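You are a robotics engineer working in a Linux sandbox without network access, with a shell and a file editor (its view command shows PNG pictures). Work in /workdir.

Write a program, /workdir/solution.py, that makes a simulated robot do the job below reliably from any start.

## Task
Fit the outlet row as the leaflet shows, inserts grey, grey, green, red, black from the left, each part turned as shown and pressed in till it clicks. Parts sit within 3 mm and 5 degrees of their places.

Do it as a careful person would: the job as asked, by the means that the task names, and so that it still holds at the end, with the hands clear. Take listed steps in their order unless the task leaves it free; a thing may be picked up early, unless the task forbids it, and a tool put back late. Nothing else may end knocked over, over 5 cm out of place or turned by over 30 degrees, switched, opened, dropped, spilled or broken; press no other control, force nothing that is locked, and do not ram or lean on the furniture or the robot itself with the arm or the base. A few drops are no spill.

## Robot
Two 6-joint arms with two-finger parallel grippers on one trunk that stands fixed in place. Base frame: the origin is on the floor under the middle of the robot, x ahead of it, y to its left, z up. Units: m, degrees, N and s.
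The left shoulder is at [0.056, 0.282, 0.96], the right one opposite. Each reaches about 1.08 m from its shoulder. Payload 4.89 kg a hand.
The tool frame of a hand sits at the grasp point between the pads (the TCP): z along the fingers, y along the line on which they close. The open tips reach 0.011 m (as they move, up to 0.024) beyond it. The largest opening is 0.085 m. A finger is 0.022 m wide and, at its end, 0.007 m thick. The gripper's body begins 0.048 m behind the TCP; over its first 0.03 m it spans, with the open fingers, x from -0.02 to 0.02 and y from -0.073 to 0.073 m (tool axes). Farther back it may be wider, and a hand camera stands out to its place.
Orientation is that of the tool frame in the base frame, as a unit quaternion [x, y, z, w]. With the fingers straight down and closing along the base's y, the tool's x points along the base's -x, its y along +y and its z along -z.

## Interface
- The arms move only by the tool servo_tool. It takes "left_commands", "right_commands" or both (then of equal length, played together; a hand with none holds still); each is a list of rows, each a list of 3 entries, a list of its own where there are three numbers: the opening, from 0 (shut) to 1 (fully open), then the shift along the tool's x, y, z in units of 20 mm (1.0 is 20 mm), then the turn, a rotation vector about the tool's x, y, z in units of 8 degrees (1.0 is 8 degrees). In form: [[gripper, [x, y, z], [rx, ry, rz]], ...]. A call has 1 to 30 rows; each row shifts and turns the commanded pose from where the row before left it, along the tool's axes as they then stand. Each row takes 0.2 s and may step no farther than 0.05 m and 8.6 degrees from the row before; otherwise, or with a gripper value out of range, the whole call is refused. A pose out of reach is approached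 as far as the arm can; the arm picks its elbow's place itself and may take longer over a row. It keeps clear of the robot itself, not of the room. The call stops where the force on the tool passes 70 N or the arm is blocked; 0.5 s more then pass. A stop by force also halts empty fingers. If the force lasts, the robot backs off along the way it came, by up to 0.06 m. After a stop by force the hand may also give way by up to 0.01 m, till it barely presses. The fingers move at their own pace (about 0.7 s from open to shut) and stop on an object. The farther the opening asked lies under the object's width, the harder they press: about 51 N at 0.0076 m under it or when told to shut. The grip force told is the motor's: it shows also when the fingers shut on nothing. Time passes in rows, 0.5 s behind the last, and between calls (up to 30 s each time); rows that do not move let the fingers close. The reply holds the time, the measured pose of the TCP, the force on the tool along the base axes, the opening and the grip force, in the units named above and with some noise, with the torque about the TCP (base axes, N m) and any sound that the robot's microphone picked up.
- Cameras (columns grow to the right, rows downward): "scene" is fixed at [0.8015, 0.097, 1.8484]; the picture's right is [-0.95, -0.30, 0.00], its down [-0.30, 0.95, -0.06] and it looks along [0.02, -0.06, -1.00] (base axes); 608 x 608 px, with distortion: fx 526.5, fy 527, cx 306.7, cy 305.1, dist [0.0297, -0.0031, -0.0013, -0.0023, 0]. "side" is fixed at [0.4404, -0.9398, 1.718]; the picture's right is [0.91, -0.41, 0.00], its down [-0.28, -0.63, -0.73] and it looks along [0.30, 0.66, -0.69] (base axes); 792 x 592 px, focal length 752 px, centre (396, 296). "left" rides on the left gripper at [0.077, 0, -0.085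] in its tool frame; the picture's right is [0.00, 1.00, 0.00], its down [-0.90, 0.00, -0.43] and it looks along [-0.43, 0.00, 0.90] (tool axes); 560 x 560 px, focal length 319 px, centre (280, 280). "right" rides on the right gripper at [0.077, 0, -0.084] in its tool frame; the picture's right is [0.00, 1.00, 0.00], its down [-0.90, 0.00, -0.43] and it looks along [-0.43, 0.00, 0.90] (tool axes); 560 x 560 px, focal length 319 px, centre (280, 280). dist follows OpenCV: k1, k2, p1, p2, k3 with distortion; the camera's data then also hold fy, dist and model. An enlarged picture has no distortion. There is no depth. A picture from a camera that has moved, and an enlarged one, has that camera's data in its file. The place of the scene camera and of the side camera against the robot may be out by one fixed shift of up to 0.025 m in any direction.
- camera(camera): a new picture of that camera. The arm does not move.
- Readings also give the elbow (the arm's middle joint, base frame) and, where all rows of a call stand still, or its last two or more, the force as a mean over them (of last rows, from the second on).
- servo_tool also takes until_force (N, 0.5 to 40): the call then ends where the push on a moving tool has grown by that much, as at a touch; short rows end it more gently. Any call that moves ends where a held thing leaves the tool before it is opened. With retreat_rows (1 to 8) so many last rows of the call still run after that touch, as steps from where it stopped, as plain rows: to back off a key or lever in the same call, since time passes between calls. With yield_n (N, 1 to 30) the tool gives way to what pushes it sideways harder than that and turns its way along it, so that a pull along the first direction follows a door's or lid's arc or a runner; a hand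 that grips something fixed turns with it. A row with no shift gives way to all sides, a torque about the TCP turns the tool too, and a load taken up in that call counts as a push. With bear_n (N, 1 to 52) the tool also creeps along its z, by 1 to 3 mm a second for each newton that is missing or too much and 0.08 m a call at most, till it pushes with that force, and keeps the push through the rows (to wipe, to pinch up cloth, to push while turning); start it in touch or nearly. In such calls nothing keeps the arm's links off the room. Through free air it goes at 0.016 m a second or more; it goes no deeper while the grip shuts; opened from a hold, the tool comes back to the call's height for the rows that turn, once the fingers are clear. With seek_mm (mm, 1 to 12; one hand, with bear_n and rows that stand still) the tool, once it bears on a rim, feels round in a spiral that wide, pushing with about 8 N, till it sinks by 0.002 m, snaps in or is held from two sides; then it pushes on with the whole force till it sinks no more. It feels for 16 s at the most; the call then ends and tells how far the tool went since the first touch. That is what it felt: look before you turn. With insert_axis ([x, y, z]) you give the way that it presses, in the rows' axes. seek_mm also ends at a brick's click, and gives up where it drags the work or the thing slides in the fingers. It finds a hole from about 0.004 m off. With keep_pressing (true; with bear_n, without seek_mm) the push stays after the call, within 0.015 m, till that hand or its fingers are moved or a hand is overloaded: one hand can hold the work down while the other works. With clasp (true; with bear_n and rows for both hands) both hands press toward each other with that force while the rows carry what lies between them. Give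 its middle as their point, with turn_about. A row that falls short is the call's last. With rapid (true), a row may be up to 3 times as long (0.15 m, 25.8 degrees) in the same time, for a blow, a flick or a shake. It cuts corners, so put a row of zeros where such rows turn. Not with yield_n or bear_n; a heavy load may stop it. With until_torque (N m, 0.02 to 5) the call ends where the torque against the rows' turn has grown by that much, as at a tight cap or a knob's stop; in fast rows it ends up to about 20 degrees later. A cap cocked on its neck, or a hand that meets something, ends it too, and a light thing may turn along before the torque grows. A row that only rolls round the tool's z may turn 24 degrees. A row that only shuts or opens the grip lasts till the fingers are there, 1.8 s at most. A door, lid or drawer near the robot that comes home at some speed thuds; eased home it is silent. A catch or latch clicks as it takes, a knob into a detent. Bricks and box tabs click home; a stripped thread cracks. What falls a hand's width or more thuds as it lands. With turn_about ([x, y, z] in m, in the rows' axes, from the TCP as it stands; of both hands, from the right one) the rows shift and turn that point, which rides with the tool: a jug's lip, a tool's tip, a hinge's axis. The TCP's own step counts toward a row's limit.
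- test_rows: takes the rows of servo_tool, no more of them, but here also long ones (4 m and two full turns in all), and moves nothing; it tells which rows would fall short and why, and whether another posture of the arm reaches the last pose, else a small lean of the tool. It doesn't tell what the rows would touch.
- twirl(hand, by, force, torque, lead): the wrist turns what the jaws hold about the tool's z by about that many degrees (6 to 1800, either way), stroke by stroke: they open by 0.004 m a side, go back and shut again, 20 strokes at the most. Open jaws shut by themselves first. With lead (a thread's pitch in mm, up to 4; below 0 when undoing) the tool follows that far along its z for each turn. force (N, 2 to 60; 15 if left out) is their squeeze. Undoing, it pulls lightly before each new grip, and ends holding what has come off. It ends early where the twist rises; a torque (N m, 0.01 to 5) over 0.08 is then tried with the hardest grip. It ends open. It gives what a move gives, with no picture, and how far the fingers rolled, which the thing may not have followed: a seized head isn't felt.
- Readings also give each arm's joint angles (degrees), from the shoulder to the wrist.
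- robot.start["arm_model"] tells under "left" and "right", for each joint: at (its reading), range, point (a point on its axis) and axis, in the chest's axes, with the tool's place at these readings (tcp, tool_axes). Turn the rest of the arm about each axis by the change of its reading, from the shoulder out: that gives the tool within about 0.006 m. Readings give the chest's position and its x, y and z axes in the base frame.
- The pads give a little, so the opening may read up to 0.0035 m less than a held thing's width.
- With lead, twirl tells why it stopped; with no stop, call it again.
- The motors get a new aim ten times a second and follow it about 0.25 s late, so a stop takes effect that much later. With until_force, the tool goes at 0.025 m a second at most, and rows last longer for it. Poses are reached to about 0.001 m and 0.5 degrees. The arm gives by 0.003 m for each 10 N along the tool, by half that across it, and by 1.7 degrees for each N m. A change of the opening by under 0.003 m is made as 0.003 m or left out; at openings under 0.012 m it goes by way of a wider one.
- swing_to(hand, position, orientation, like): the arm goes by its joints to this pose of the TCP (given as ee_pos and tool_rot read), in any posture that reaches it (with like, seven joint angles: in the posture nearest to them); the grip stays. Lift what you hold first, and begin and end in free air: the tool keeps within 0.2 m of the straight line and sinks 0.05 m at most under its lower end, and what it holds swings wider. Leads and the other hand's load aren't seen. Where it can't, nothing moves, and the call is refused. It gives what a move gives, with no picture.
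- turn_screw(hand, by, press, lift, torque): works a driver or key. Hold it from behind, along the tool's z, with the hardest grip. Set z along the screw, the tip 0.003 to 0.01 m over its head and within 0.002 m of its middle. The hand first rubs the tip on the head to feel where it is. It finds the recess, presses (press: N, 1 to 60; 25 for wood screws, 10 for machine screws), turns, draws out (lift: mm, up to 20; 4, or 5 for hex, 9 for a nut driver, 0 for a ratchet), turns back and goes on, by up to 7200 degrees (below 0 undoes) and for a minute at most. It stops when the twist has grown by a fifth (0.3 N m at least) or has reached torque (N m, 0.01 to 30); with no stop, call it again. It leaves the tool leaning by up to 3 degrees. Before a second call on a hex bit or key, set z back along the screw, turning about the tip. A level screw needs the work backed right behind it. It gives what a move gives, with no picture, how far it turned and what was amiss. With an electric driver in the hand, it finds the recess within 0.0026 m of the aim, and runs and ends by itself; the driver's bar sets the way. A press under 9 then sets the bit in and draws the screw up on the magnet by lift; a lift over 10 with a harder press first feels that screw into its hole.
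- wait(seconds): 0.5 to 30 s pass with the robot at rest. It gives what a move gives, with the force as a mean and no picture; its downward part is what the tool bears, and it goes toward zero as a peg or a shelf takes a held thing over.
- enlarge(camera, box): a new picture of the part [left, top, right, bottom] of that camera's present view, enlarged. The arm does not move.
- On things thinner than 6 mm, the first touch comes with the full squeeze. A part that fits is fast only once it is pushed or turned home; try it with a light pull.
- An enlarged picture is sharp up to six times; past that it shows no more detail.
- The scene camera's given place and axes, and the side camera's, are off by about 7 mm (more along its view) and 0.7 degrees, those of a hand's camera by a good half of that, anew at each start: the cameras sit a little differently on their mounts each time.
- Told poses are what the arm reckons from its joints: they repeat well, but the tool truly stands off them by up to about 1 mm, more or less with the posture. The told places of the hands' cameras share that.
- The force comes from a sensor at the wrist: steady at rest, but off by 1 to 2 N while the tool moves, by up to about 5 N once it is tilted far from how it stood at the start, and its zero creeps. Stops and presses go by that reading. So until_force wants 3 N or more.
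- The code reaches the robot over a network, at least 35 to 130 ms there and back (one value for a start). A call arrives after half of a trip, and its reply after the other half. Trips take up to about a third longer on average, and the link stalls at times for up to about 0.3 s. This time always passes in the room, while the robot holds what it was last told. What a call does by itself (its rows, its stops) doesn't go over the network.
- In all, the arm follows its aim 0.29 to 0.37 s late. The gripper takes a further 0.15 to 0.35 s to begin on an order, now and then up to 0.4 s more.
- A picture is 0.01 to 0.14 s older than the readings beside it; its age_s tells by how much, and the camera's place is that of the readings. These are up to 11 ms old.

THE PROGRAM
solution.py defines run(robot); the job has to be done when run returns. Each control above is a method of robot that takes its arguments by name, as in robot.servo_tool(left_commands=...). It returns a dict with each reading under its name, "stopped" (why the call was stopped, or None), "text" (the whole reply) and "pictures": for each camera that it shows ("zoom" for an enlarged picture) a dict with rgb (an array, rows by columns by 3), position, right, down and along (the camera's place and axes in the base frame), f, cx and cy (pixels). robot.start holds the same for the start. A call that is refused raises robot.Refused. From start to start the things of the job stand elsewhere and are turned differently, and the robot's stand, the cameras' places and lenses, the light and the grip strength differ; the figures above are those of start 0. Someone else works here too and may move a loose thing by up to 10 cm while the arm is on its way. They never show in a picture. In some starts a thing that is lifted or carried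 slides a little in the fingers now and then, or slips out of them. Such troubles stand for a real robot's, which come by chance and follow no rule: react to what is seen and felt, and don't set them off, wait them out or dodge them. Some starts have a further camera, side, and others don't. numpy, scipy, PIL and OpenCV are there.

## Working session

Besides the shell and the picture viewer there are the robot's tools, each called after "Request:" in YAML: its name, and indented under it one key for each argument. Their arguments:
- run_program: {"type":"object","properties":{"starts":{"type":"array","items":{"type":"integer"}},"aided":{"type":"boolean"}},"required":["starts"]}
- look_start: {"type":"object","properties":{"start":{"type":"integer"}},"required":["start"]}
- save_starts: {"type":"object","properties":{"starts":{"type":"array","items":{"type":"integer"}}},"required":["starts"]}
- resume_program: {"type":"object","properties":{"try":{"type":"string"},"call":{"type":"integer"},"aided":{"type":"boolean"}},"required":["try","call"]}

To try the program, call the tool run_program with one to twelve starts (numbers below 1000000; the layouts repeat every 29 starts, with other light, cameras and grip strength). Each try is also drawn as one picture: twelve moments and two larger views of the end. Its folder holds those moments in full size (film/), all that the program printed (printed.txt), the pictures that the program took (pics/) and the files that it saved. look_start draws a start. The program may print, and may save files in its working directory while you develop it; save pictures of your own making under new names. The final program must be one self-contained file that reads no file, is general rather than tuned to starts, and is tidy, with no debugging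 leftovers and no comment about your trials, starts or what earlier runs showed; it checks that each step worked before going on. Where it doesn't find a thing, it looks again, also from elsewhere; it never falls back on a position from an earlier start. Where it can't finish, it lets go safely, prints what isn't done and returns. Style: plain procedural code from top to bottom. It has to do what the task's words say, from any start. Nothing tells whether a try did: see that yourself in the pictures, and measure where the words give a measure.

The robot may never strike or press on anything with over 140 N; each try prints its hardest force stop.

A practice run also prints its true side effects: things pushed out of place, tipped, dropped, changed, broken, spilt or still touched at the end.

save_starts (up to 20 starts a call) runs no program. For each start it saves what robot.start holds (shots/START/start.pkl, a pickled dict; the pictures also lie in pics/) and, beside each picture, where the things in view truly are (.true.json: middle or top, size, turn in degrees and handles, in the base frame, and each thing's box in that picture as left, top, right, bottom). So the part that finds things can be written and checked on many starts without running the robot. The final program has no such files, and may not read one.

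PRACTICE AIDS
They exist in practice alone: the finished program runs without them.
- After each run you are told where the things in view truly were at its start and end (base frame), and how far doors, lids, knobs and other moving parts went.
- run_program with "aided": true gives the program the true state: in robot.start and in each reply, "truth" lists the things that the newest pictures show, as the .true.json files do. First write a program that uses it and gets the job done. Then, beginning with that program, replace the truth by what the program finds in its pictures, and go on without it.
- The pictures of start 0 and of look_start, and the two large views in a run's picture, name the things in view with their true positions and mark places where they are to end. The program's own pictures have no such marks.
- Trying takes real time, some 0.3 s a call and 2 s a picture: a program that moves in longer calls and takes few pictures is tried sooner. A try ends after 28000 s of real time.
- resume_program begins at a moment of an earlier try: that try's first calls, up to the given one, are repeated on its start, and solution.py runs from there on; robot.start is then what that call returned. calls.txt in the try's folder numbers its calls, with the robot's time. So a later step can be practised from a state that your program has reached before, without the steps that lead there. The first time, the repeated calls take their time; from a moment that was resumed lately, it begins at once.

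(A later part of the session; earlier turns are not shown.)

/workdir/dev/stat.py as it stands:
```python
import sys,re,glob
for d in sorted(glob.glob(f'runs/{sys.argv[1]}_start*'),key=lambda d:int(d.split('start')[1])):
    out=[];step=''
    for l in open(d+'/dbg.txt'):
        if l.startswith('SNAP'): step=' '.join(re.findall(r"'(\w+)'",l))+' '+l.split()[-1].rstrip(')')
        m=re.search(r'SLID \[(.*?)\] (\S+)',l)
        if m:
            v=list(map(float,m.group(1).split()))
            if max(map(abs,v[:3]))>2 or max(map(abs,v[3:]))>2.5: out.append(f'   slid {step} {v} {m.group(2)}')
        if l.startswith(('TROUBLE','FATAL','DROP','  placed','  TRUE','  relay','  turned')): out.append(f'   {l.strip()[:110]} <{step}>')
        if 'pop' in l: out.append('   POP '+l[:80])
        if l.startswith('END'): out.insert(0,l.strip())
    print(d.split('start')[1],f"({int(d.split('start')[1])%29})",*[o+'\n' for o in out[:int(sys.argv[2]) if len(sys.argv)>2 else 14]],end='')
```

Request:
run_program:
  starts: [145,146,147,148,149,150,151,152,153,154,155,156]

```text
start 145: the program ran to its end; ended at 929 s after 539 calls; force stops 0; side effects: none; picture: runs/041_start145/film.png
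truly, at the start (base frame, m): flush box middle [1.001, 0.244, 0.762], turned -96.0 degrees; flush box middle [0.675, 0.104, 0.762], turned -75.0 degrees; flush box middle [0.708, -0.006, 0.762], turned -87.0 degrees; flush box middle [0.689, -0.1, 0.762], turned -80.0 degrees; flush box middle [0.933, -0.259, 0.762], turned -88.0 degrees; power insert middle [0.683, 0.214, 0.758], turned -12.0 degrees; power insert middle [0.818, 0.414, 0.758], turned -102.0 degrees; charger insert middle [0.821, 0.302, 0.758], turned -68.0 degrees; aerial insert middle [0.976, 0.375, 0.761], turned 5.0 degrees; data insert middle [0.691, 0.377, 0.758], turned -57.0 degrees; network jack middle [0.727, -0.173, 0.748], turned -61.0 degrees; network jack middle [0.712, -0.225, 0.748], turned -85.0 degrees; five-way frame middle [0.95, 0.0, 0.746], turned -90.0 degrees; power cover middle [0.662, -0.421, 0.747], turned -92.0 degrees; power cover middle [0.803, -0.245, 0.747], turned 18.0 degrees; charger cover middle [0.715, -0.285, 0.747], turned -105.0 degrees
truly, at the end (base frame, m): flush box middle [0.82, 0.142, 0.772], turned -90.0 degrees; flush box middle [0.82, 0.071, 0.772], turned -90.0 degrees; flush box middle [0.82, 0.0, 0.772], turned -90.0 degrees; flush box middle [0.82, -0.071, 0.772], turned -90.0 degrees; flush box middle [0.82, -0.142, 0.772], turned -90.0 degrees; power insert middle [0.82, 0.071, 0.786], turned -90.0 degrees; charger insert middle [0.82, 0.0, 0.786], turned -90.0 degrees; aerial insert middle [0.82, -0.071, 0.789], turned -90.0 degrees; data insert middle [0.82, -0.142, 0.786], turned -90.0 degrees; network jack middle [0.82, -0.132, 0.807], turned -90.0 degrees; network jack middle [0.82, -0.153, 0.807], turned -90.0 degrees; five-way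 frame middle [0.82, 0.0, 0.803], turned -90.0 degrees; power cover middle [0.82, 0.071, 0.805], turned -90.0 degrees; power cover middle [0.82, 0.142, 0.805], turned -90.0 degrees; charger cover middle [0.82, 0.0, 0.805], turned -90.0 degrees; aerial cover middle [0.82, -0.071, 0.805], turned -89.0 degrees
The row is complete: every part clicked home.

start 146: the program ran to its end; ended at 922 s after 578 calls; force stops 0; side effects: none; picture: runs/041_start146/film.png
truly, at the start (base frame, m): flush box middle [0.925, 0.272, 0.762], turned -86.0 degrees; flush box middle [0.678, 0.101, 0.762], turned -95.0 degrees; flush box middle [0.701, 0.003, 0.762], turned -97.0 degrees; flush box middle [0.688, -0.114, 0.762], turned -96.0 degrees; flush box middle [0.948, -0.258, 0.762], turned -70.0 degrees; power insert middle [0.723, 0.255, 0.758], turned -27.0 degrees; power insert middle [0.863, 0.371, 0.758], turned -98.0 degrees; charger insert middle [0.825, 0.28, 0.758], turned -94.0 degrees; aerial insert middle [0.966, 0.4, 0.761], turned 27.0 degrees; data insert middle [0.707, 0.422, 0.758], turned -87.0 degrees; network jack middle [0.671, -0.185, 0.748], turned -104.0 degrees; network jack middle [0.732, -0.22, 0.748], turned -108.0 degrees; five-way frame middle [0.939, -0.009, 0.746], turned -88.0 degrees; power cover middle [0.696, -0.416, 0.747], turned -83.0 degrees; power cover middle [0.82, -0.248, 0.747], turned -14.0 degrees; charger cover middle [0.722, -0.282, 0.747], turned -87.0 degrees
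truly, at the end (base frame, m): flush box middle [0.82, 0.142, 0.772], turned -90.0 degrees; flush box middle [0.82, 0.071, 0.772], turned -90.0 degrees; flush box middle [0.82, 0.0, 0.772], turned -90.0 degrees; flush box middle [0.82, -0.071, 0.772], turned -90.0 degrees; flush box middle [0.82, -0.142, 0.772], turned -90.0 degrees; power insert middle [0.82, 0.142, 0.786], turned -90.0 degrees; power insert middle [0.82, 0.071, 0.786], turned -90.0 degrees; charger insert middle [0.82, 0.0, 0.786], turned -90.0 degrees; aerial insert middle [0.82, -0.071, 0.789], turned -90.0 degrees; data insert middle [0.82, -0.142, 0.786], turned -90.0 degrees; network jack middle [0.82, -0.132, 0.807], turned -90.0 degrees; network jack middle [0.82, -0.153, 0.807], turned -91.0 degrees; five-way frame middle [0.82, 0.0, 0.803], turned -90.0 degrees; power cover middle [0.82, 0.071, 0.805], turned -89.0 degrees; power cover middle [0.82, 0.142, 0.805], turned -90.0 degrees; charger cover middle [0.82, 0.0, 0.805], turned -91.0 degrees
The row is complete: every part clicked home.

start 147: the program ran to its end; ended at 934 s after 536 calls; force stops 0; side effects: none; picture: runs/041_start147/film.png
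truly, at the start (base frame, m): flush box middle [0.943, 0.245, 0.762], turned -94.0 degrees; flush box middle [0.696, 0.148, 0.762], turned -82.0 degrees; flush box middle [0.682, 0.03, 0.762], turned -79.0 degrees; flush box middle [0.678, -0.081, 0.762], turned -74.0 degrees; flush box middle [0.942, -0.272, 0.762], turned -85.0 degrees; power insert middle [0.73, 0.252, 0.758], turned 7.0 degrees; power insert middle [0.835, 0.4, 0.758], turned -87.0 degrees; charger insert middle [0.825, 0.262, 0.758], turned -93.0 degrees; aerial insert middle [0.951, 0.36, 0.761], turned -25.0 degrees; data insert middle [0.707, 0.379, 0.758], turned -83.0 degrees; network jack middle [0.811, -0.24, 0.748], turned -112.0 degrees; network jack middle [0.707, -0.164, 0.748], turned -99.0 degrees; five-way frame middle [0.955, -0.011, 0.746], turned -90.0 degrees; power cover middle [0.736, -0.442, 0.747], turned -118.0 degrees; power cover middle [0.81, -0.307, 0.747], turned -19.0 degrees; charger cover middle [0.724, -0.295, 0.747], turned -81.0 degrees
truly, at the end (base frame, m): flush box middle [0.82, 0.142, 0.772], turned -90.0 degrees; flush box middle [0.82, 0.071, 0.772], turned -90.0 degrees; flush box middle [0.82, 0.0, 0.772], turned -90.0 degrees; flush box middle [0.82, -0.071, 0.772], turned -90.0 degrees; flush box middle [0.82, -0.142, 0.772], turned -90.0 degrees; power insert middle [0.82, 0.142, 0.786], turned -90.0 degrees; power insert middle [0.82, 0.071, 0.786], turned -90.0 degrees; charger insert middle [0.82, 0.0, 0.786], turned -90.0 degrees; aerial insert middle [0.82, -0.071, 0.789], turned -90.0 degrees; data insert middle [0.82, -0.142, 0.786], turned -90.0 degrees; network jack middle [0.82, -0.132, 0.807], turned -90.0 degrees; network jack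 middle [0.82, -0.153, 0.807], turned -89.0 degrees; five-way frame middle [0.82, 0.0, 0.803], turned -90.0 degrees; power cover middle [0.82, 0.071, 0.805], turned -90.0 degrees; power cover middle [0.82, 0.142, 0.805], turned -90.0 degrees; charger cover middle [0.82, 0.0, 0.805], turned -90.0 degrees
The row is complete: every part clicked home.

start 148: the program ran to its end; ended at 869 s after 533 calls; force stops 0; side effects: none; picture: runs/041_start148/film.png
truly, at the start (base frame, m): flush box middle [0.949, 0.237, 0.762], turned -89.0 degrees; flush box middle [0.696, 0.091, 0.762], turned -81.0 degrees; flush box middle [0.708, 0.0, 0.762], turned -90.0 degrees; flush box middle [0.681, -0.103, 0.762], turned -86.0 degrees; flush box middle [0.951, -0.276, 0.762], turned -83.0 degrees; power insert middle [0.727, 0.28, 0.758], turned -16.0 degrees; power insert middle [0.814, 0.426, 0.758], turned -50.0 degrees; charger insert middle [0.838, 0.311, 0.758], turned -102.0 degrees; aerial insert middle [0.978, 0.365, 0.761], turned 41.0 degrees; data insert middle [0.678, 0.4, 0.758], turned -76.0 degrees; network jack middle [0.826, -0.095, 0.748], turned -99.0 degrees; network jack middle [0.769, -0.288, 0.748], turned -75.0 degrees; five-way frame middle [0.951, -0.009, 0.746], turned -89.0 degrees; power cover middle [0.699, -0.392, 0.747], turned -51.0 degrees; power cover middle [0.825, -0.28, 0.747], turned -1.0 degrees; charger cover middle [0.688, -0.304, 0.747], turned -92.0 degrees
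truly, at the end (base frame, m): flush box middle [0.82, 0.142, 0.772], turned -90.0 degrees; flush box middle [0.82, 0.071, 0.772], turned -90.0 degrees; flush box middle [0.82, 0.0, 0.772], turned -90.0 degrees; flush box middle [0.82, -0.071, 0.772], turned -90.0 degrees; flush box middle [0.82, -0.142, 0.772], turned -90.0 degrees; power insert middle [0.82, 0.142, 0.786], turned -90.0 degrees; power insert middle [0.82, 0.071, 0.786], turned -90.0 degrees; charger insert middle [0.82, 0.0, 0.786], turned -90.0 degrees; aerial insert middle [0.82, -0.071, 0.789], turned -90.0 degrees; data insert middle [0.82, -0.142, 0.787], turned -90.0 degrees; network jack middle [0.82, -0.132, 0.807], turned -90.0 degrees; network jack middle [0.82, -0.153, 0.807], turned -90.0 degrees; five-way frame middle [0.82, 0.0, 0.803], turned -90.0 degrees; power cover middle [0.82, 0.071, 0.805], turned -91.0 degrees; power cover middle [0.82, 0.142, 0.805], turned -90.0 degrees; charger cover middle [0.82, 0.0, 0.805], turned -90.0 degrees
The row is complete: every part clicked home.

start 149: the program ran to its end; ended at 840 s after 509 calls; force stops 0; side effects: none; picture: runs/041_start149/film.png
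truly, at the start (base frame, m): flush box middle [0.929, 0.268, 0.762], turned -84.0 degrees; flush box middle [0.705, 0.151, 0.762], turned -99.0 degrees; flush box middle [0.69, -0.003, 0.762], turned -93.0 degrees; flush box middle [0.677, -0.112, 0.762], turned -105.0 degrees; flush box middle [0.946, -0.245, 0.762], turned -71.0 degrees; power insert middle [0.68, 0.261, 0.758], turned -14.0 degrees; power insert middle [0.816, 0.419, 0.758], turned -98.0 degrees; charger insert middle [0.809, 0.289, 0.758], turned -82.0 degrees; aerial insert middle [0.93, 0.383, 0.761], turned 29.0 degrees; data insert middle [0.687, 0.372, 0.758], turned -105.0 degrees; network jack middle [0.711, -0.178, 0.748], turned -93.0 degrees; network jack middle [0.743, -0.251, 0.748], turned -104.0 degrees; five-way frame middle [0.943, 0.002, 0.746], turned -89.0 degrees; power cover middle [0.661, -0.29, 0.747], turned -91.0 degrees; power cover middle [0.841, -0.287, 0.747], turned -11.0 degrees; charger cover middle [0.748, -0.317, 0.747], turned -89.0 degrees
truly, at the end (base frame, m): flush box middle [0.82, 0.142, 0.772], turned -90.0 degrees; flush box middle [0.82, 0.071, 0.772], turned -90.0 degrees; flush box middle [0.82, 0.0, 0.772], turned -90.0 degrees; flush box middle [0.82, -0.071, 0.772], turned -90.0 degrees; flush box middle [0.82, -0.142, 0.772], turned -90.0 degrees; power insert middle [0.82, 0.142, 0.786], turned -90.0 degrees; power insert middle [0.82, 0.071, 0.786], turned -90.0 degrees; charger insert middle [0.82, 0.0, 0.786], turned -90.0 degrees; aerial insert middle [0.82, -0.071, 0.789], turned -91.0 degrees; data insert middle [0.82, -0.142, 0.786], turned -90.0 degrees; network jack middle [0.82, -0.132, 0.807], turned -91.0 degrees; network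 jack middle [0.82, -0.153, 0.807], turned -90.0 degrees; five-way frame middle [0.82, 0.0, 0.804], turned -90.0 degrees; power cover middle [0.661, -0.29, 0.747], turned -91.0 degrees; power cover middle [0.841, -0.287, 0.747], turned -11.0 degrees; charger cover middle [0.748, -0.317, 0.747], turned -89.0 degrees
Not fitted: frame, grey cover, grey cover, green cover, red cover, black cover.

start 150: the program ran to its end; ended at 898 s after 540 calls; force stops 0; side effects: none; picture: runs/041_start150/film.png
truly, at the start (base frame, m): flush box middle [0.979, 0.281, 0.762], turned -88.0 degrees; flush box middle [0.692, 0.1, 0.762], turned -93.0 degrees; flush box middle [0.684, 0.002, 0.762], turned -97.0 degrees; flush box middle [0.666, -0.115, 0.762], turned -84.0 degrees; flush box middle [0.959, -0.27, 0.762], turned -80.0 degrees; power insert middle [0.681, 0.245, 0.758], turned 6.0 degrees; power insert middle [0.85, 0.432, 0.758], turned -95.0 degrees; charger insert middle [0.812, 0.275, 0.758], turned -77.0 degrees; aerial insert middle [0.946, 0.38, 0.761], turned 14.0 degrees; data insert middle [0.686, 0.393, 0.758], turned -86.0 degrees; network jack middle [0.792, -0.228, 0.748], turned -71.0 degrees; network jack middle [0.816, -0.15, 0.748], turned -85.0 degrees; five-way frame middle [0.938, 0.009, 0.746], turned -90.0 degrees; power cover middle [0.744, -0.391, 0.747], turned -118.0 degrees; power cover middle [0.801, -0.301, 0.747], turned 5.0 degrees; charger cover middle [0.685, -0.292, 0.747], turned -80.0 degrees
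truly, at the end (base frame, m): flush box middle [0.82, 0.142, 0.772], turned -90.0 degrees; flush box middle [0.82, 0.071, 0.772], turned -90.0 degrees; flush box middle [0.82, -0.071, 0.772], turned -90.0 degrees; flush box middle [0.82, -0.142, 0.772], turned -90.0 degrees; power insert middle [0.82, 0.142, 0.786], turned -90.0 degrees; power insert middle [0.82, 0.071, 0.786], turned -90.0 degrees; charger insert middle [0.82, 0.0, 0.786], turned -90.0 degrees; aerial insert middle [0.82, -0.071, 0.789], turned -90.0 degrees; data insert middle [0.82, -0.142, 0.786], turned -90.0 degrees; network jack middle [0.82, -0.132, 0.807], turned -90.0 degrees; network jack middle [0.82, -0.153, 0.807], turned -90.0 degrees; five-way frame middle [0.82, 0.0, 0.803], turned -90.0 degrees; power cover middle [0.82, 0.071, 0.805], turned -90.0 degrees; power cover middle [0.82, 0.142, 0.805], turned -90.0 degrees; charger cover middle [0.82, 0.0, 0.805], turned -90.0 degrees; aerial cover middle [0.82, -0.071, 0.805], turned -90.0 degrees
The row is complete: every part clicked home.

start 151: the program ran to its end; ended at 960 s after 579 calls; force stops 0; side effects: none; picture: runs/041_start151/film.png
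truly, at the start (base frame, m): flush box middle [0.94, 0.265, 0.762], turned -95.0 degrees; flush box middle [0.709, 0.101, 0.762], turned -98.0 degrees; flush box middle [0.704, -0.01, 0.762], turned -93.0 degrees; flush box middle [0.676, -0.109, 0.762], turned -93.0 degrees; flush box middle [0.961, -0.278, 0.762], turned -86.0 degrees; power insert middle [0.694, 0.216, 0.758], turned -30.0 degrees; power insert middle [0.819, 0.38, 0.758], turned -75.0 degrees; charger insert middle [0.831, 0.271, 0.758], turned -96.0 degrees; aerial insert middle [0.965, 0.377, 0.761], turned -3.0 degrees; data insert middle [0.687, 0.394, 0.758], turned -114.0 degrees; network jack middle [0.821, -0.082, 0.748], turned -95.0 degrees; network jack middle [0.688, -0.217, 0.748], turned -59.0 degrees; five-way frame middle [0.946, -0.02, 0.746], turned -90.0 degrees; power cover middle [0.733, -0.4, 0.747], turned -61.0 degrees; power cover middle [0.849, -0.26, 0.747], turned -32.0 degrees; charger cover middle [0.704, -0.316, 0.747], turned -93.0 degrees
truly, at the end (base frame, m): flush box middle [0.82, 0.142, 0.772], turned -90.0 degrees; flush box middle [0.82, 0.071, 0.772], turned -90.0 degrees; flush box middle [0.82, 0.0, 0.772], turned -90.0 degrees; flush box middle [0.82, -0.071, 0.772], turned -90.0 degrees; flush box middle [0.82, -0.142, 0.772], turned -90.0 degrees; power insert middle [0.82, 0.142, 0.786], turned -90.0 degrees; power insert middle [0.82, 0.071, 0.786], turned -90.0 degrees; charger insert middle [0.82, 0.0, 0.786], turned -90.0 degrees; aerial insert middle [0.82, -0.071, 0.789], turned -90.0 degrees; data insert middle [0.82, -0.142, 0.786], turned -90.0 degrees; network jack middle [0.82, -0.132, 0.807], turned -89.0 degrees; network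 jack middle [0.82, -0.153, 0.807], turned -90.0 degrees; five-way frame middle [0.82, 0.0, 0.803], turned -90.0 degrees; power cover middle [0.82, 0.071, 0.805], turned -90.0 degrees; power cover middle [0.82, 0.142, 0.805], turned -90.0 degrees; charger cover middle [0.82, 0.0, 0.805], turned -90.0 degrees
The row is complete: every part clicked home.

start 152: the program ran to its end; ended at 918 s after 526 calls; force stops 0; side effects: none; picture: runs/041_start152/film.png
truly, at the start (base frame, m): flush box middle [0.929, 0.285, 0.762], turned -94.0 degrees; flush box middle [0.68, 0.086, 0.762], turned -92.0 degrees; flush box middle [0.696, -0.004, 0.762], turned -86.0 degrees; flush box middle [0.686, -0.104, 0.762], turned -75.0 degrees; flush box middle [1.017, -0.263, 0.762], turned -116.0 degrees; power insert middle [0.713, 0.208, 0.758], turned -9.0 degrees; power insert middle [0.817, 0.432, 0.758], turned -101.0 degrees; charger insert middle [0.815, 0.288, 0.758], turned -101.0 degrees; aerial insert middle [0.966, 0.396, 0.761], turned 9.0 degrees; data insert middle [0.695, 0.396, 0.758], turned -88.0 degrees; network jack middle [0.729, -0.186, 0.748], turned -98.0 degrees; network jack middle [0.659, -0.204, 0.748], turned -64.0 degrees; five-way frame middle [0.951, -0.008, 0.746], turned -91.0 degrees; power cover middle [0.671, -0.419, 0.747], turned -95.0 degrees; power cover middle [0.842, -0.301, 0.747], turned 4.0 degrees; charger cover middle [0.682, -0.287, 0.747], turned -62.0 degrees
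truly, at the end (base frame, m): flush box middle [0.82, 0.142, 0.772], turned -90.0 degrees; flush box middle [0.82, 0.071, 0.772], turned -90.0 degrees; flush box middle [0.82, 0.0, 0.772], turned -90.0 degrees; flush box middle [0.82, -0.071, 0.772], turned -90.0 degrees; flush box middle [0.82, -0.142, 0.772], turned -90.0 degrees; power insert middle [0.82, 0.142, 0.786], turned -90.0 degrees; power insert middle [0.82, 0.071, 0.786], turned -90.0 degrees; charger insert middle [0.82, 0.0, 0.786], turned -90.0 degrees; aerial insert middle [0.82, -0.071, 0.789], turned -90.0 degrees; data insert middle [0.82, -0.142, 0.786], turned -90.0 degrees; network jack middle [0.82, -0.131, 0.807], turned -90.0 degrees; network jack middle [0.82, -0.152, 0.807], turned -90.0 degrees; five-way frame middle [0.82, 0.0, 0.803], turned -90.0 degrees; power cover middle [0.82, 0.071, 0.805], turned -90.0 degrees; power cover middle [0.82, 0.142, 0.805], turned -90.0 degrees; charger cover middle [0.82, 0.0, 0.805], turned -90.0 degrees
The row is complete: every part clicked home.

start 153: the program ran to its end; ended at 992 s after 557 calls; force stops 0; side effects: none; picture: runs/041_start153/film.png
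truly, at the start (base frame, m): flush box middle [0.929, 0.286, 0.762], turned -96.0 degrees; flush box middle [0.698, 0.111, 0.762], turned -73.0 degrees; flush box middle [0.686, 0.01, 0.762], turned -82.0 degrees; flush box middle [0.688, -0.095, 0.762], turned -87.0 degrees; flush box middle [0.938, -0.254, 0.762], turned -91.0 degrees; power insert middle [0.699, 0.232, 0.758], turned -1.0 degrees; power insert middle [0.813, 0.431, 0.758], turned -103.0 degrees; charger insert middle [0.826, 0.301, 0.758], turned -66.0 degrees; aerial insert middle [1.045, 0.285, 0.761], turned 33.0 degrees; data insert middle [0.698, 0.361, 0.758], turned -95.0 degrees; network jack middle [0.714, -0.18, 0.748], turned -61.0 degrees; network jack middle [0.647, -0.159, 0.748], turned -99.0 degrees; five-way frame middle [0.947, 0.008, 0.746], turned -88.0 degrees; power cover middle [0.735, -0.416, 0.747], turned -114.0 degrees; power cover middle [0.814, -0.297, 0.747], turned 6.0 degrees; charger cover middle [0.69, -0.289, 0.747], turned -57.0 degrees
truly, at the end (base frame, m): flush box middle [0.82, 0.142, 0.772], turned -90.0 degrees; flush box middle [0.82, 0.071, 0.772], turned -90.0 degrees; flush box middle [0.82, 0.0, 0.772], turned -90.0 degrees; flush box middle [0.82, -0.071, 0.772], turned -90.0 degrees; flush box middle [0.82, -0.142, 0.772], turned -90.0 degrees; power insert middle [0.82, 0.142, 0.786], turned -90.0 degrees; power insert middle [0.82, 0.071, 0.786], turned -90.0 degrees; charger insert middle [0.82, 0.0, 0.786], turned -90.0 degrees; aerial insert middle [0.82, -0.071, 0.789], turned -90.0 degrees; data insert middle [0.82, -0.142, 0.786], turned -90.0 degrees; network jack middle [0.82, -0.132, 0.807], turned -90.0 degrees; network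 jack middle [0.82, -0.153, 0.807], turned -90.0 degrees; five-way frame middle [0.82, 0.0, 0.803], turned -90.0 degrees; power cover middle [0.82, 0.071, 0.805], turned -90.0 degrees; power cover middle [0.82, 0.142, 0.805], turned -90.0 degrees; charger cover middle [0.82, 0.0, 0.805], turned -90.0 degrees
The row is complete: every part clicked home.

start 154: the program ran to its end; ended at 1292 s after 684 calls; force stops 0; side effects: none; picture: runs/041_start154/film.png
truly, at the start (base frame, m): flush box middle [0.954, 0.255, 0.762], turned -73.0 degrees; flush box middle [0.697, 0.13, 0.762], turned -73.0 degrees; flush box middle [0.698, 0.026, 0.762], turned -88.0 degrees; flush box middle [0.699, -0.081, 0.762], turned -86.0 degrees; flush box middle [0.949, -0.25, 0.762], turned -116.0 degrees; power insert middle [0.73, 0.265, 0.758], turned 7.0 degrees; power insert middle [0.788, 0.37, 0.758], turned -90.0 degrees; charger insert middle [0.841, 0.279, 0.758], turned -87.0 degrees; aerial insert middle [0.982, 0.386, 0.761], turned 23.0 degrees; data insert middle [0.664, 0.406, 0.758], turned -87.0 degrees; network jack middle [0.712, -0.177, 0.748], turned -61.0 degrees; network jack middle [0.727, -0.245, 0.748], turned -74.0 degrees; five-way frame middle [0.953, -0.001, 0.746], turned -91.0 degrees; power cover middle [0.698, -0.41, 0.747], turned -95.0 degrees; power cover middle [0.789, -0.274, 0.747], turned -22.0 degrees; charger cover middle [0.671, -0.301, 0.747], turned -88.0 degrees
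truly, at the end (base frame, m): flush box middle [0.82, 0.142, 0.772], turned -90.0 degrees; flush box middle [0.82, 0.071, 0.772], turned -90.0 degrees; flush box middle [0.82, 0.0, 0.772], turned -90.0 degrees; flush box middle [0.82, -0.071, 0.772], turned -90.0 degrees; flush box middle [0.82, -0.142, 0.772], turned -90.0 degrees; power insert middle [0.82, 0.142, 0.786], turned -90.0 degrees; power insert middle [0.82, 0.071, 0.786], turned -90.0 degrees; charger insert middle [0.82, 0.0, 0.786], turned -90.0 degrees; aerial insert middle [0.82, -0.071, 0.789], turned -90.0 degrees; data insert middle [0.82, -0.142, 0.786], turned -90.0 degrees; network jack middle [0.82, -0.132, 0.807], turned -90.0 degrees; network jack middle [0.82, -0.153, 0.807], turned -90.0 degrees; five-way frame middle [0.82, 0.0, 0.803], turned -90.0 degrees; power cover middle [0.82, 0.071, 0.805], turned -90.0 degrees; power cover middle [0.82, 0.142, 0.805], turned 90.0 degrees; charger cover middle [0.82, 0.0, 0.805], turned -90.0 degrees
The row is complete: every part clicked home.

start 155: the program ran to its end; ended at 970 s after 597 calls; force stops 0; side effects: none; picture: runs/041_start155/film.png
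truly, at the start (base frame, m): flush box middle [0.943, 0.244, 0.762], turned -110.0 degrees; flush box middle [0.69, 0.148, 0.762], turned -100.0 degrees; flush box middle [0.706, -0.013, 0.762], turned -89.0 degrees; flush box middle [0.673, -0.106, 0.762], turned -97.0 degrees; flush box middle [0.955, -0.264, 0.762], turned -93.0 degrees; power insert middle [0.693, 0.261, 0.758], turned -11.0 degrees; power insert middle [0.836, 0.409, 0.758], turned -95.0 degrees; charger insert middle [0.809, 0.234, 0.758], turned -118.0 degrees; aerial insert middle [0.95, 0.357, 0.761], turned 12.0 degrees; data insert middle [0.71, 0.404, 0.758], turned -117.0 degrees; network jack middle [0.647, -0.184, 0.748], turned -82.0 degrees; network jack middle [0.699, -0.203, 0.748], turned -102.0 degrees; five-way frame middle [0.946, -0.011, 0.746], turned -88.0 degrees; power cover middle [0.795, -0.409, 0.747], turned -100.0 degrees; power cover middle [0.852, -0.288, 0.747], turned -5.0 degrees; charger cover middle [0.748, -0.288, 0.747], turned -79.0 degrees
truly, at the end (base frame, m): flush box middle [0.82, 0.142, 0.772], turned -90.0 degrees; flush box middle [0.82, 0.071, 0.772], turned -90.0 degrees; flush box middle [0.82, 0.0, 0.772], turned -90.0 degrees; flush box middle [0.82, -0.071, 0.772], turned -90.0 degrees; flush box middle [0.82, -0.142, 0.772], turned -90.0 degrees; power insert middle [0.82, 0.142, 0.786], turned -90.0 degrees; power insert middle [0.82, 0.071, 0.786], turned -91.0 degrees; charger insert middle [0.82, 0.0, 0.786], turned -90.0 degrees; aerial insert middle [0.82, -0.071, 0.789], turned -90.0 degrees; data insert middle [0.82, -0.142, 0.786], turned -90.0 degrees; network jack middle [0.82, -0.132, 0.807], turned -90.0 degrees;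 network jack middle [0.82, -0.153, 0.807], turned -90.0 degrees; five-way frame middle [0.82, 0.0, 0.803], turned -90.0 degrees; power cover middle [0.82, 0.071, 0.805], turned -90.0 degrees; power cover middle [0.82, 0.142, 0.805], turned -90.0 degrees; charger cover middle [0.82, 0.0, 0.805], turned -90.0 degrees
The row is complete: every part clicked home.

start 156: the program ran to its end; ended at 905 s after 536 calls; force stops 0; side effects: none; picture: runs/041_start156/film.png
truly, at the start (base frame, m): flush box middle [0.937, 0.268, 0.762], turned -97.0 degrees; flush box middle [0.686, 0.105, 0.762], turned -99.0 degrees; flush box middle [0.703, -0.012, 0.762], turned -84.0 degrees; flush box middle [0.7, -0.118, 0.762], turned -86.0 degrees; flush box middle [0.941, -0.251, 0.762], turned -78.0 degrees; power insert middle [0.687, 0.233, 0.758], turned 3.0 degrees; power insert middle [0.84, 0.387, 0.758], turned -102.0 degrees; charger insert middle [0.82, 0.27, 0.758], turned -81.0 degrees; aerial insert middle [0.997, 0.365, 0.761], turned 7.0 degrees; data insert middle [0.695, 0.371, 0.758], turned -81.0 degrees; network jack middle [0.842, -0.238, 0.748], turned -115.0 degrees; network jack middle [0.649, -0.233, 0.748], turned -109.0 degrees; five-way frame middle [0.936, -0.003, 0.746], turned -90.0 degrees; power cover middle [0.706, -0.422, 0.747], turned -79.0 degrees; power cover middle [0.798, -0.307, 0.747], turned 9.0 degrees; charger cover middle [0.683, -0.295, 0.747], turned -77.0 degrees
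truly, at the end (base frame, m): flush box middle [0.82, 0.142, 0.772], turned -90.0 degrees; flush box middle [0.82, 0.071, 0.772], turned -90.0 degrees; flush box middle [0.82, 0.0, 0.772], turned -90.0 degrees; flush box middle [0.82, -0.071, 0.772], turned -90.0 degrees; flush box middle [0.82, -0.142, 0.772], turned -90.0 degrees; power insert middle [0.82, 0.142, 0.786], turned -90.0 degrees; power insert middle [0.82, 0.071, 0.786], turned -90.0 degrees; charger insert middle [0.82, 0.0, 0.786], turned -90.0 degrees; aerial insert middle [0.82, -0.071, 0.789], turned -90.0 degrees; data insert middle [0.82, -0.142, 0.786], turned -90.0 degrees; network jack middle [0.82, -0.132, 0.807], turned -90.0 degrees; network jack middle [0.82, -0.153, 0.807], turned -90.0 degrees; five-way frame middle [0.82, 0.0, 0.803], turned -90.0 degrees; power cover middle [0.82, 0.071, 0.805], turned -90.0 degrees; power cover middle [0.82, 0.142, 0.805], turned -90.0 degrees; charger cover middle [0.82, 0.0, 0.805], turned -90.0 degrees
The row is complete: every part clicked home.
```

```bash
cd /workdir && python dev/stat.py 041 12; sed -n "/SNAP.*frame/,\$p" runs/041_start149/dbg.txt | cut -c1-220 | head -50
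```

```text
145 (0) END 18 fitted
    TROUBLE 145 46 the box is not where it was <box -142.0>
    placed box ('[1052.8 242.3 762.0]', 0, np.float64(739.8)) <box -142.0>
    placed box ('[1053.1 242.8 761.9]', 0, np.float64(739.9)) <box -142.0>
    relay right 0 [-135.0 -120.0 0.0] <cover grey -142.0>
146 (1) END 18 fitted
    TROUBLE 352 80 the jack did not click <jack 131.5>
    POP    404 653s r [819.8 -35.7 834.0] e [0.8 0.6 -25.3] [-0.5 0.3 -0.0] F [0.6 -0.7 
    TROUBLE 405 89 the frame did not click <frame 0.0>
    relay right 0 [-135.0 -120.0 0.0] <cover grey -142.0>
147 (2) END 18 fitted
    relay right 0 [-135.0 -120.0 0.0] <cover grey -142.0>
    relay right 20 [75.0 -120.0 0.0] <cover red 71.0>
    TROUBLE 488 98 the cover slipped out of the fingers <cover black 142.0>
    placed cover ('[915.9 -370.7 746.7]', 1, np.float64(739.4)) <cover black 142.0>
    placed cover ('[915.9 -370.8 746.8]', 0, np.float64(740.0)) <cover black 142.0>
148 (3) END 18 fitted
    relay right 0 [-135.0 -120.0 0.0] <cover grey -142.0>
149 (4) END 12 fitted
    TROUBLE 372 84 the frame did not click <frame 0.0>
    TROUBLE 384 84 the frame did not click <frame 0.0>
    TROUBLE 397 84 the frame did not click <frame 0.0>
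    TROUBLE 409 84 the frame did not click <frame 0.0>
    TROUBLE 421 84 the frame did not click <frame 0.0>
    TROUBLE 433 84 the frame did not click <frame 0.0>
    TROUBLE 445 84 the frame did not click <frame 0.0>
    TROUBLE 456 84 the frame did not click <frame 0.0>
    TROUBLE 468 84 the frame did not click <frame 0.0>
    TROUBLE 480 84 the frame did not click <frame 0.0>
    TROUBLE 493 84 the frame did not click <frame 0.0>
150 (5) END 18 fitted
    relay right 0 [-135.0 -120.0 0.0] <cover grey -142.0>
151 (6) END 18 fitted
    relay right 0 [-135.0 -120.0 0.0] <cover grey -142.0>
    TROUBLE 394 88 the cover slipped out of the fingers <cover grey -142.0>
    placed cover ('[788.6 -143.4 817.7]', 10, np.float64(804.5)) <cover grey -142.0>
    placed cover ('[788.9 -143.2 817.3]', 11, np.float64(803.7)) <cover grey -142.0>
    TROUBLE 427 100 the cover slipped out of the fingers <cover grey -142.0>
    placed cover ('[806.0 26.8 816.4]', 1, np.float64(809.0)) <cover grey -142.0>
    placed cover ('[805.9 27.0 815.8]', 1, np.float64(808.3)) <cover grey -142.0>
    slid cover grey -71.0 [0.5, 0.2, -2.8, -1.9, 0.0, -0.0] 0.94
152 (7) END 18 fitted
    relay right 0 [-135.0 -120.0 0.0] <cover grey -142.0>
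153 (8) END 18 fitted
    relay left 30 [75.0 -120.0 0.0] <insert red 71.0>
    TROUBLE 361 83 the frame slipped out of the fingers <frame 0.0>
    placed frame ('[949.3 13.7 745.7]', 0, np.float64(738.7)) <frame 0.0>
    placed frame ('[949.0 13.8 746.2]', 0, np.float64(739.7)) <frame 0.0>
    relay right 0 [-135.0 -120.0 0.0] <cover grey -142.0>
154 (9) END 18 fitted
    TROUBLE 91 40 the box slipped out of the fingers <box -71.0>
    placed box ('[698.8 131.6 762.1]', 0, np.float64(740.0)) <box -71.0>
    placed box ('[698.8 131.7 761.7]', 0, np.float64(739.4)) <box -71.0>
    slid box 71.0 [-0.5, -0.6, -3.4, -0.1, 0.0, -0.2] 0.97
    TROUBLE 340 84 the jack slipped out of the fingers <jack 131.5>
    placed jack ('[735.5 -166.9 749.0]', 0, np.float64(740.9)) <jack 131.5>
    placed jack ('[735.5 -167.0 748.8]', 1, np.float64(740.6)) <jack 131.5>
    slid frame 0.0 [-2.1, -1.7, 0.6, -0.3, -0.0, -0.2] 0.78
    relay right 0 [-135.0 -120.0 0.0] <cover grey -142.0>
    TROUBLE 430 104 the cover slipped out of the fingers <cover grey -142.0>
    placed cover ('[642.0 -184.1 747.2]', 179, np.float64(740.0)) <cover grey -142.0>
155 (10) END 18 fitted
    TROUBLE 363 82 the fingers did not close on the jack <jack 131.5>
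    placed jack ('[647.0 -254.4 748.1]', 1, np.float64(739.8)) <jack 131.5>
    placed jack ('[647.3 -255.0 747.8]', 0, np.float64(739.6)) <jack 131.5>
    relay right 0 [-135.0 -120.0 0.0] <cover grey -142.0>
    relay right 15 [75.0 -120.0 0.0] <cover red 71.0>
156 (11) END 18 fitted
    TROUBLE 319 75 the jack slipped out of the fingers <jack 131.5>
    placed jack ('[899.6 -259.4 749.0]', 1, np.float64(740.8)) <jack 131.5>
    placed jack ('[900.1 -259.6 748.6]', 1, np.float64(740.4)) <jack 131.5>
    relay right 0 [-135.0 -120.0 0.0] <cover grey -142.0>
SNAP 347 ('frame', None, 0.0)
  direct right 15 [935.9 -34.8 770.1] yaw 0.9 tilt [-14.8 -0.2]
  inspect right frame None [943.6 2.1 739.7] yaw -88.7 [0.84 0.84] []
  gripped 14.4 18.7 [-0.2 -0.3 0.6]
  held [-0.69 -0.40 -0.00] 0.76 free [-0.8 -1.1 0.3 -0.8 -0.0 0.2] 0.76
  goal [-0.02 0.20 -0.00] 0.78
  left over 1.5 of 13.0 [-0.4 0.6 -1.4 0.2 -0.1 -0.1]
  press right [-0.4 -0.6 -0.7 -0.7 -0.8 -0.9] NO CLICK
TROUBLE 372 84 the frame did not click
SNAP 373 ('frame', None, 0.0)
  press right [-0.3 -0.5 -0.6 -0.6 -0.7 -0.8] NO CLICK
TROUBLE 384 84 the frame did not click
SNAP 385 ('frame', None, 0.0)
  press right [-0.2 -0.4 -0.5 -0.6 -0.6 -0.7] NO CLICK
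TROUBLE 397 84 the frame did not click
SNAP 398 ('frame', None, 0.0)
  press right [-0.3 -0.5 -0.6 -0.7 -0.7 -0.8] NO CLICK
TROUBLE 409 84 the frame did not click
SNAP 410 ('frame', None, 0.0)
  press right [-0.2 -0.4 -0.5 -0.6 -0.6 -0.7] NO CLICK
TROUBLE 421 84 the frame did not click
SNAP 422 ('frame', None, 0.0)
  press right [-0.2 -0.4 -0.5 -0.6 -0.6 -0.7] NO CLICK
TROUBLE 433 84 the frame did not click
SNAP 434 ('frame', None, 0.0)
  press right [-0.2 -0.4 -0.5 -0.6 -0.6 -0.7] NO CLICK
TROUBLE 445 84 the frame did not click
SNAP 446 ('frame', None, 0.0)
  press right [-0.3 -0.5 -0.6 -0.7 -0.7 -0.8] NO CLICK
TROUBLE 456 84 the frame did not click
SNAP 457 ('frame', None, 0.0)
  press right [-0.2 -0.4 -0.5 -0.6 -0.6 -0.7] NO CLICK
TROUBLE 468 84 the frame did not click
SNAP 469 ('frame', None, 0.0)
  press right [-0.2 -0.4 -0.5 -0.6 -0.6 -0.7] NO CLICK
TROUBLE 480 84 the frame did not click
SNAP 481 ('frame', None, 0.0)
  press right [-0.2 -0.4 -0.5 -0.6 -0.6 -0.7] NO CLICK
TROUBLE 493 84 the frame did not click
SNAP 494 ('frame', None, 0.0)
  press right [-0.2 -0.4 -0.5 -0.6 -0.6 -0.7] NO CLICK
TROUBLE 505 84 the frame did not click
END 12 fitted
```

```bash
cd /workdir && for r in 041_start149 041_start146 040_start15; do echo == $r; sed -n "/SNAP.*insert/,/SNAP.*cover/p" runs/$r/dbg.txt | grep -E "SNAP|askew|drag|press|pop|left over|inspect.*\[8[12][0-9]" | cut -c1-170 | head -64; done
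```

```text
== 041_start149
SNAP 176 ('insert', 'grey', -142.0)
  left over 7.1 of 26.2 [0.2 -0.1 -7.1 0.1 0.0 -0.0]
  inspect left insert grey [819.8 141.5 768.5] yaw -90.3 [0.89 1.  ] [0.9]
  askew 0.05
  press left [-0.3 -0.8 -0.9 -1.5] click
SNAP 200 ('insert', 'grey', -71.0)
  inspect left insert grey [816.4 419.4 739.3] yaw -98.8 [0.83 1.  ] [0.75]
  left over 8.6 of 26.2 [-0.2 -0.1 -8.6 -0.1 0.2 -0.1]
  inspect left insert grey [819.8 70.7 768.7] yaw -91.2 [0.95 1.  ] [0.92]
  askew -0.88
  drag left -0.5 [0.0 -0.0 -0.0] 0.88
  dragged [-0.1 -0.1 0.1 0.1 -0.1 0.3]
  inspect left insert grey [820.0 70.3 768.7] yaw -90.9 [0.9 1. ] [0.88]
  askew -0.53
  drag left -0.4 [0.0 0.0 0.0] 0.53
  dragged [-0.0 -0.1 0.2 0.0 0.0 -0.2]
  inspect left insert grey [819.8 70.3 768.7] yaw -90.5 [0.88 1.  ] [0.88]
  askew -0.15
  press left [-0.2 -0.9 -2.1] click
SNAP 240 ('insert', 'green', 0.0)
  left over 9.8 of 26.2 [-0.1 -0.2 -9.8 -0.2 -0.2 -0.0]
  inspect left insert green [819.5 -0.6 768.6] yaw -90.2 [0.98 1.  ] [0.86]
  askew 0.14
  press left [0.1 -0.2 -1.3] click
SNAP 261 ('insert', 'red', 71.0)
  left over 11.0 of 26.2 [-2.7 0.1 -10.7 -0.0 -0.1 -0.0]
  inspect left insert red [819.6 -71.9 768.6] yaw -92.8 [0.82 1.  ] [0.81]
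  askew -2.47
  drag right 0.8 [-0.0 0.0 0.0] 2.47
  dragged [-0.3 0.0 0.2 0.1 -0.1 -0.1]
  inspect right insert red [821.0 -71.9 769.0] yaw -91.1 [1. 0.] [1.]
  press right [0.9 -0.4] click
SNAP 295 ('insert', 'black', 142.0)
  left over 11.4 of 26.2 [-3.3 0.0 -11.0 -0.3 -0.2 -0.1]
  inspect left insert black [819.7 -142.7 768.5] yaw -90.6 [0.81 0.81] [0.81]
  askew -0.29
  press right [0.9 0.6 -0.4] click
SNAP 318 ('jack', None, 131.5)
  left over 4.5 of 6.2 [-0.8 0.2 -4.5 0.2 0.3 -0.0]
  left over -3.8 [0.1 0.9 -3.8]
SNAP 332 ('jack', None, 152.5)
  left over 5.0 of 6.2 [-0.4 -0.4 -5.0 -0.2 0.3 -0.1]
  left over -1.2 [-0.2 -0.1 -1.2]
SNAP 347 ('frame', None, 0.0)
  left over 1.5 of 13.0 [-0.4 0.6 -1.4 0.2 -0.1 -0.1]
  press right [-0.4 -0.6 -0.7 -0.7 -0.8 -0.9] NO CLICK
SNAP 373 ('frame', None, 0.0)
  press right [-0.3 -0.5 -0.6 -0.6 -0.7 -0.8] NO CLICK
SNAP 385 ('frame', None, 0.0)
  press right [-0.2 -0.4 -0.5 -0.6 -0.6 -0.7] NO CLICK
SNAP 398 ('frame', None, 0.0)
  press right [-0.3 -0.5 -0.6 -0.7 -0.7 -0.8] NO CLICK
SNAP 410 ('frame', None, 0.0)
  press right [-0.2 -0.4 -0.5 -0.6 -0.6 -0.7] NO CLICK
SNAP 422 ('frame', None, 0.0)
  press right [-0.2 -0.4 -0.5 -0.6 -0.6 -0.7] NO CLICK
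SNAP 434 ('frame', None, 0.0)
  press right [-0.2 -0.4 -0.5 -0.6 -0.6 -0.7] NO CLICK
SNAP 446 ('frame', None, 0.0)
  press right [-0.3 -0.5 -0.6 -0.7 -0.7 -0.8] NO CLICK
SNAP 457 ('frame', None, 0.0)
  press right [-0.2 -0.4 -0.5 -0.6 -0.6 -0.7] NO CLICK
SNAP 469 ('frame', None, 0.0)
  press right [-0.2 -0.4 -0.5 -0.6 -0.6 -0.7] NO CLICK
== 041_start146
SNAP 173 ('insert', 'grey', -142.0)
  left over 7.3 of 26.2 [-0.2 0.3 -7.3 0.1 0.1 0.2]
  inspect left insert grey [820.0 141.1 769.3] yaw -89.9 [0.82 1.  ] [0.82]
  askew 0.0
  press left [-0.3 -0.7 -1.8] click
SNAP 200 ('insert', 'grey', -71.0)
  left over 9.9 of 26.2 [-0.5 0.3 -9.9 -0.1 -0.1 0.2]
  inspect left insert grey [819.9 70.2 769.6] yaw -88.7 [0.83 1.  ] [0.85]
  askew 1.25
  drag left -0.2 [0.0 0.0 0.0] -1.25
  dragged [-0.0 -0.1 0.2 0.1 -0.1 -0.2]
  inspect left insert grey [819.6 70.1 769.7] yaw -89.3 [0.73 1.  ] [0.73]
  askew 0.7
  drag left -0.5 [-0.0 -0.0 0.0] -0.7
  dragged [-0.1 -0.1 0.2 0.1 -0.1 0.3]
  inspect left insert grey [819.8 69.9 769.8] yaw -89.8 [0.83 1.  ] [0.83]
  askew 0.14
  press left [-0.5 -1.2 -2.2] click
SNAP 236 ('insert', 'green', 0.0)
  inspect left insert green [824.9 279.0 740.6] yaw -93.9 [0.96 1.  ] [0.87]
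  left over 9.2 of 26.2 [-0.3 -0.2 -9.2 -0.2 0.1 0.2]
  inspect left insert green [819.1 -0.7 769.5] yaw -91.0 [0.86 1.  ] [0.85]
  askew -1.07
  drag left 0.3 [0.0 0.0 0.0] 1.07
  dragged [-0.3 0.1 0.1 0.3 0.2 -0.1]
  inspect left insert green [819.1 -0.8 769.9] yaw -90.4 [1. 1.] [1.]
  askew -0.5
  drag left -0.4 [0.0 -0.0 0.0] 0.5
  dragged [-0.2 -0.2 0.1 0.1 -0.1 -0.1]
  inspect left insert green [819.4 -1.0 769.8] yaw -89.9 [1. 1.] [1.]
  askew 0.01
  press left [-0.2 -0.4 -1.4] click
SNAP 271 ('insert', 'red', 71.0)
  left over 8.1 of 26.2 [-2.0 -0.0 -7.9 -0.0 -0.3 0.2]
  inspect left insert red [819.0 -71.7 769.4] yaw -89.0 [0.83 1.  ] [0.82]
  askew 0.92
  drag right -0.2 [0.0 0.0 0.0] -0.92
  dragged [-0.4 0.1 0.2 -0.0 -0.1 0.2]
  inspect right insert red [820.2 -71.6 769.7] yaw -89.7 [0.98 0.  ] [0.98]
  press right [-0.2 -0.5 -0.7 -1.7] click
SNAP 304 ('insert', 'black', 142.0)
  left over 12.3 of 26.2 [-3.6 0.2 -11.7 -0.2 -0.1 -0.1]
  inspect left insert black [819.0 -143.0 769.7] yaw -90.3 [0.68 0.94] [0.68]
  askew -0.33
  press right [-0.6 -1.6] click
SNAP 327 ('jack', None, 131.5)
  left over 0.1 of 6.2 [-0.6 -0.1 -0.1 0.3 -0.0 -0.2]
  left over -1.0 [0.7 -0.1 -1.0]
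  press right [-4.2 -4.4 -4.5 -4.6 -4.7 -4.7] NO CLICK
SNAP 353 ('jack', None, 152.5)
  inspect right jack None [820.4 -131.7 798.1] yaw -90.3 [1. 1.] [0.83]
  left over 5.5 of 6.2 [-0.3 -0.6 -5.5 -0.2 -0.1 -0.1]
  left over -1.0 [-0.0 -0.9 -1.0]
SNAP 367 ('jack', None, 131.5)
  left over 5.8 of 6.2 [0.4 -0.1 -5.8 -0.2 0.1 0.0]
  left over -2.8 [-0.0 -0.5 -2.8]
SNAP 382 ('frame', None, 0.0)
  left over 2.6 of 13.0 [-0.7 0.7 -2.5 -0.1 0.1 -0.1]
   404 653s r [819.8 -35.7 834.0] e [0.8 0.6 -25.3] [-0.5 0.3 -0.0] F [0.6 -0.7 2.7] w 0.0 37 heard: pop
  press right [-0.1 -0.4 -0.5 -0.6 -0.9] NO CLICK
SNAP 406 ('frame', None, 0.0)
  press right [-0.1 -0.3 -0.4 -0.4 -1.6] click
SNAP 415 ('cover', 'grey', -142.0)
== 040_start15
SNAP 175 ('insert', 'grey', -142.0)
SNAP 184 ('insert', 'grey', -142.0)
  inspect left insert grey [819.5 145.6 778.3] yaw -89.6 tilt [0.7 -15.2] [0.81 1.  ] [0.79]
  inspect left insert grey [819.4 145.2 778.5] yaw -89.8 tilt [0.7 -15.2] [0.7 1. ] [0.7]
  left over 6.7 of 26.2 [-0.0 0.4 -6.7 -0.1 -0.4 -0.2]
  inspect left insert grey [819.4 141.7 768.9] yaw -89.6 [0.76 1.  ] [0.76]
  askew 0.02
  press left [-0.0 -1.2] click
SNAP 231 ('insert', 'grey', -71.0)
  inspect left insert grey [813.6 422.0 740.1] yaw -81.8 [0.81 1.  ] [0.76]
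SNAP 239 ('insert', 'grey', -71.0)
  inspect left insert grey [811.6 262.2 740.0] yaw -69.7 tilt [0.2 -0.2] [0.86 0.  ] [0.86]
  inspect left insert green [811.8 262.1 739.9] yaw -69.7 [0.86 1.  ] [0.85]
  left over 9.1 of 26.2 [-0.3 -0.4 -9.1 -0.2 -0.3 -0.1]
  inspect left insert grey [819.2 70.7 769.1] yaw -88.0 [0.81 1.  ] [0.81]
  askew 1.59
  drag left -0.2 [0.0 0.0 0.0] -1.59
  dragged [-0.3 -0.1 0.1 0.0 -0.1 0.0]
  inspect left insert grey [819.7 70.7 769.1] yaw -89.3 [0.73 1.  ] [0.73]
  askew 0.31
  press left [-0.0 -0.5 -1.7] click
SNAP 292 ('insert', 'green', 0.0)
  inspect left insert green [811.8 261.7 740.0] yaw -69.8 [0.92 1.  ] [0.93]
SNAP 300 ('insert', 'green', 0.0)
  inspect left insert green [820.2 150.0 804.9] yaw -76.6 tilt [0.2 -0.4] [0.8 1. ] [0.81]
  inspect left insert green [820.3 149.9 805.1] yaw -76.6 tilt [0.2 -0.4] [0.93 1.  ] [0.93]
  left over 9.3 of 26.2 [0.3 0.2 -9.3 0.2 -0.2 -0.0]
  inspect left insert green [819.0 -0.3 769.1] yaw -90.5 [1. 1.] [1.]
  askew -0.92
  drag left 0.4 [0.0 0.0 0.0] 0.92
  dragged [-0.1 -0.3 0.1 0.1 -0.0 -0.2]
  inspect left insert green [819.2 -0.4 769.4] yaw -89.5 [0.98 1.  ] [0.98]
  askew 0.13
  press left [-0.0 -0.3 -1.2] click
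SNAP 352 ('insert', 'red', 71.0)
SNAP 360 ('insert', 'red', 71.0)
  left over 15.9 of 26.2 [-0.4 -0.7 -15.9 -0.2 -0.2 0.0]
  inspect left insert red [819.1 -70.8 769.0] yaw -91.1 [0.98 1.  ] [0.98]
  askew -1.45
  drag left 0.5 [0.0 -0.0 0.0] 1.45
  dragged [-0.2 -0.1 0.2 -0.0 -0.1 -0.0]
  inspect left insert red [819.9 -71.6 769.2] yaw -90.6 [0.98 0.  ] [0.98]
  press left [0.3 0.1 -0.1 -1.0] click
SNAP 475 ('insert', 'black', 142.0)
SNAP 486 ('insert', 'black', 142.0)
  inspect right insert black [819.8 -141.4 769.9] yaw -89.2 tilt [0.3 0.1] [1. 1.] [1.]
  inspect right insert black [819.8 -141.4 770.0] yaw -89.2 tilt [0.3 0.1] [0.98 1.  ] [0.99]
  askew 0.72
  drag right -0.6 [0.0 0.0 0.0] -0.72
  dragged [-0.2 0.1 0.1 -0.0 -0.2 0.1]
  inspect right insert black [820.5 -141.2 770.1] yaw -89.9 tilt [0.3 0.1] [1. 1.] [1.]
  askew 0.01
  press right [-0.6 -0.9 -1.4 -2.0] click
SNAP 525 ('jack', None, 131.5)
  left over -0.0 of 6.2 [-0.6 0.2 0.0 -0.2 -0.3 0.4]
  left over -0.3 [0.8 0.5 -0.3]
  press right [-4.6 -4.8 -4.8 -4.9 -5.0 -5.0] NO CLICK
SNAP 556 ('jack', None, 152.5)
  inspect right jack None [820.4 -131.1 798.4] yaw -90.0 [1. 1.] [0.92]
  left over 5.0 of 6.2 [-0.4 0.0 -5.0 -0.2 -0.0 -0.0]
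  left over -2.8 [0.3 0.0 -2.8]
SNAP 571 ('jack', None, 131.5)
  left over 5.4 of 6.2 [-0.6 0.1 -5.4 -0.2 -0.1 -0.1]
  left over -2.3 [-0.1 0.5 -2.3]
```

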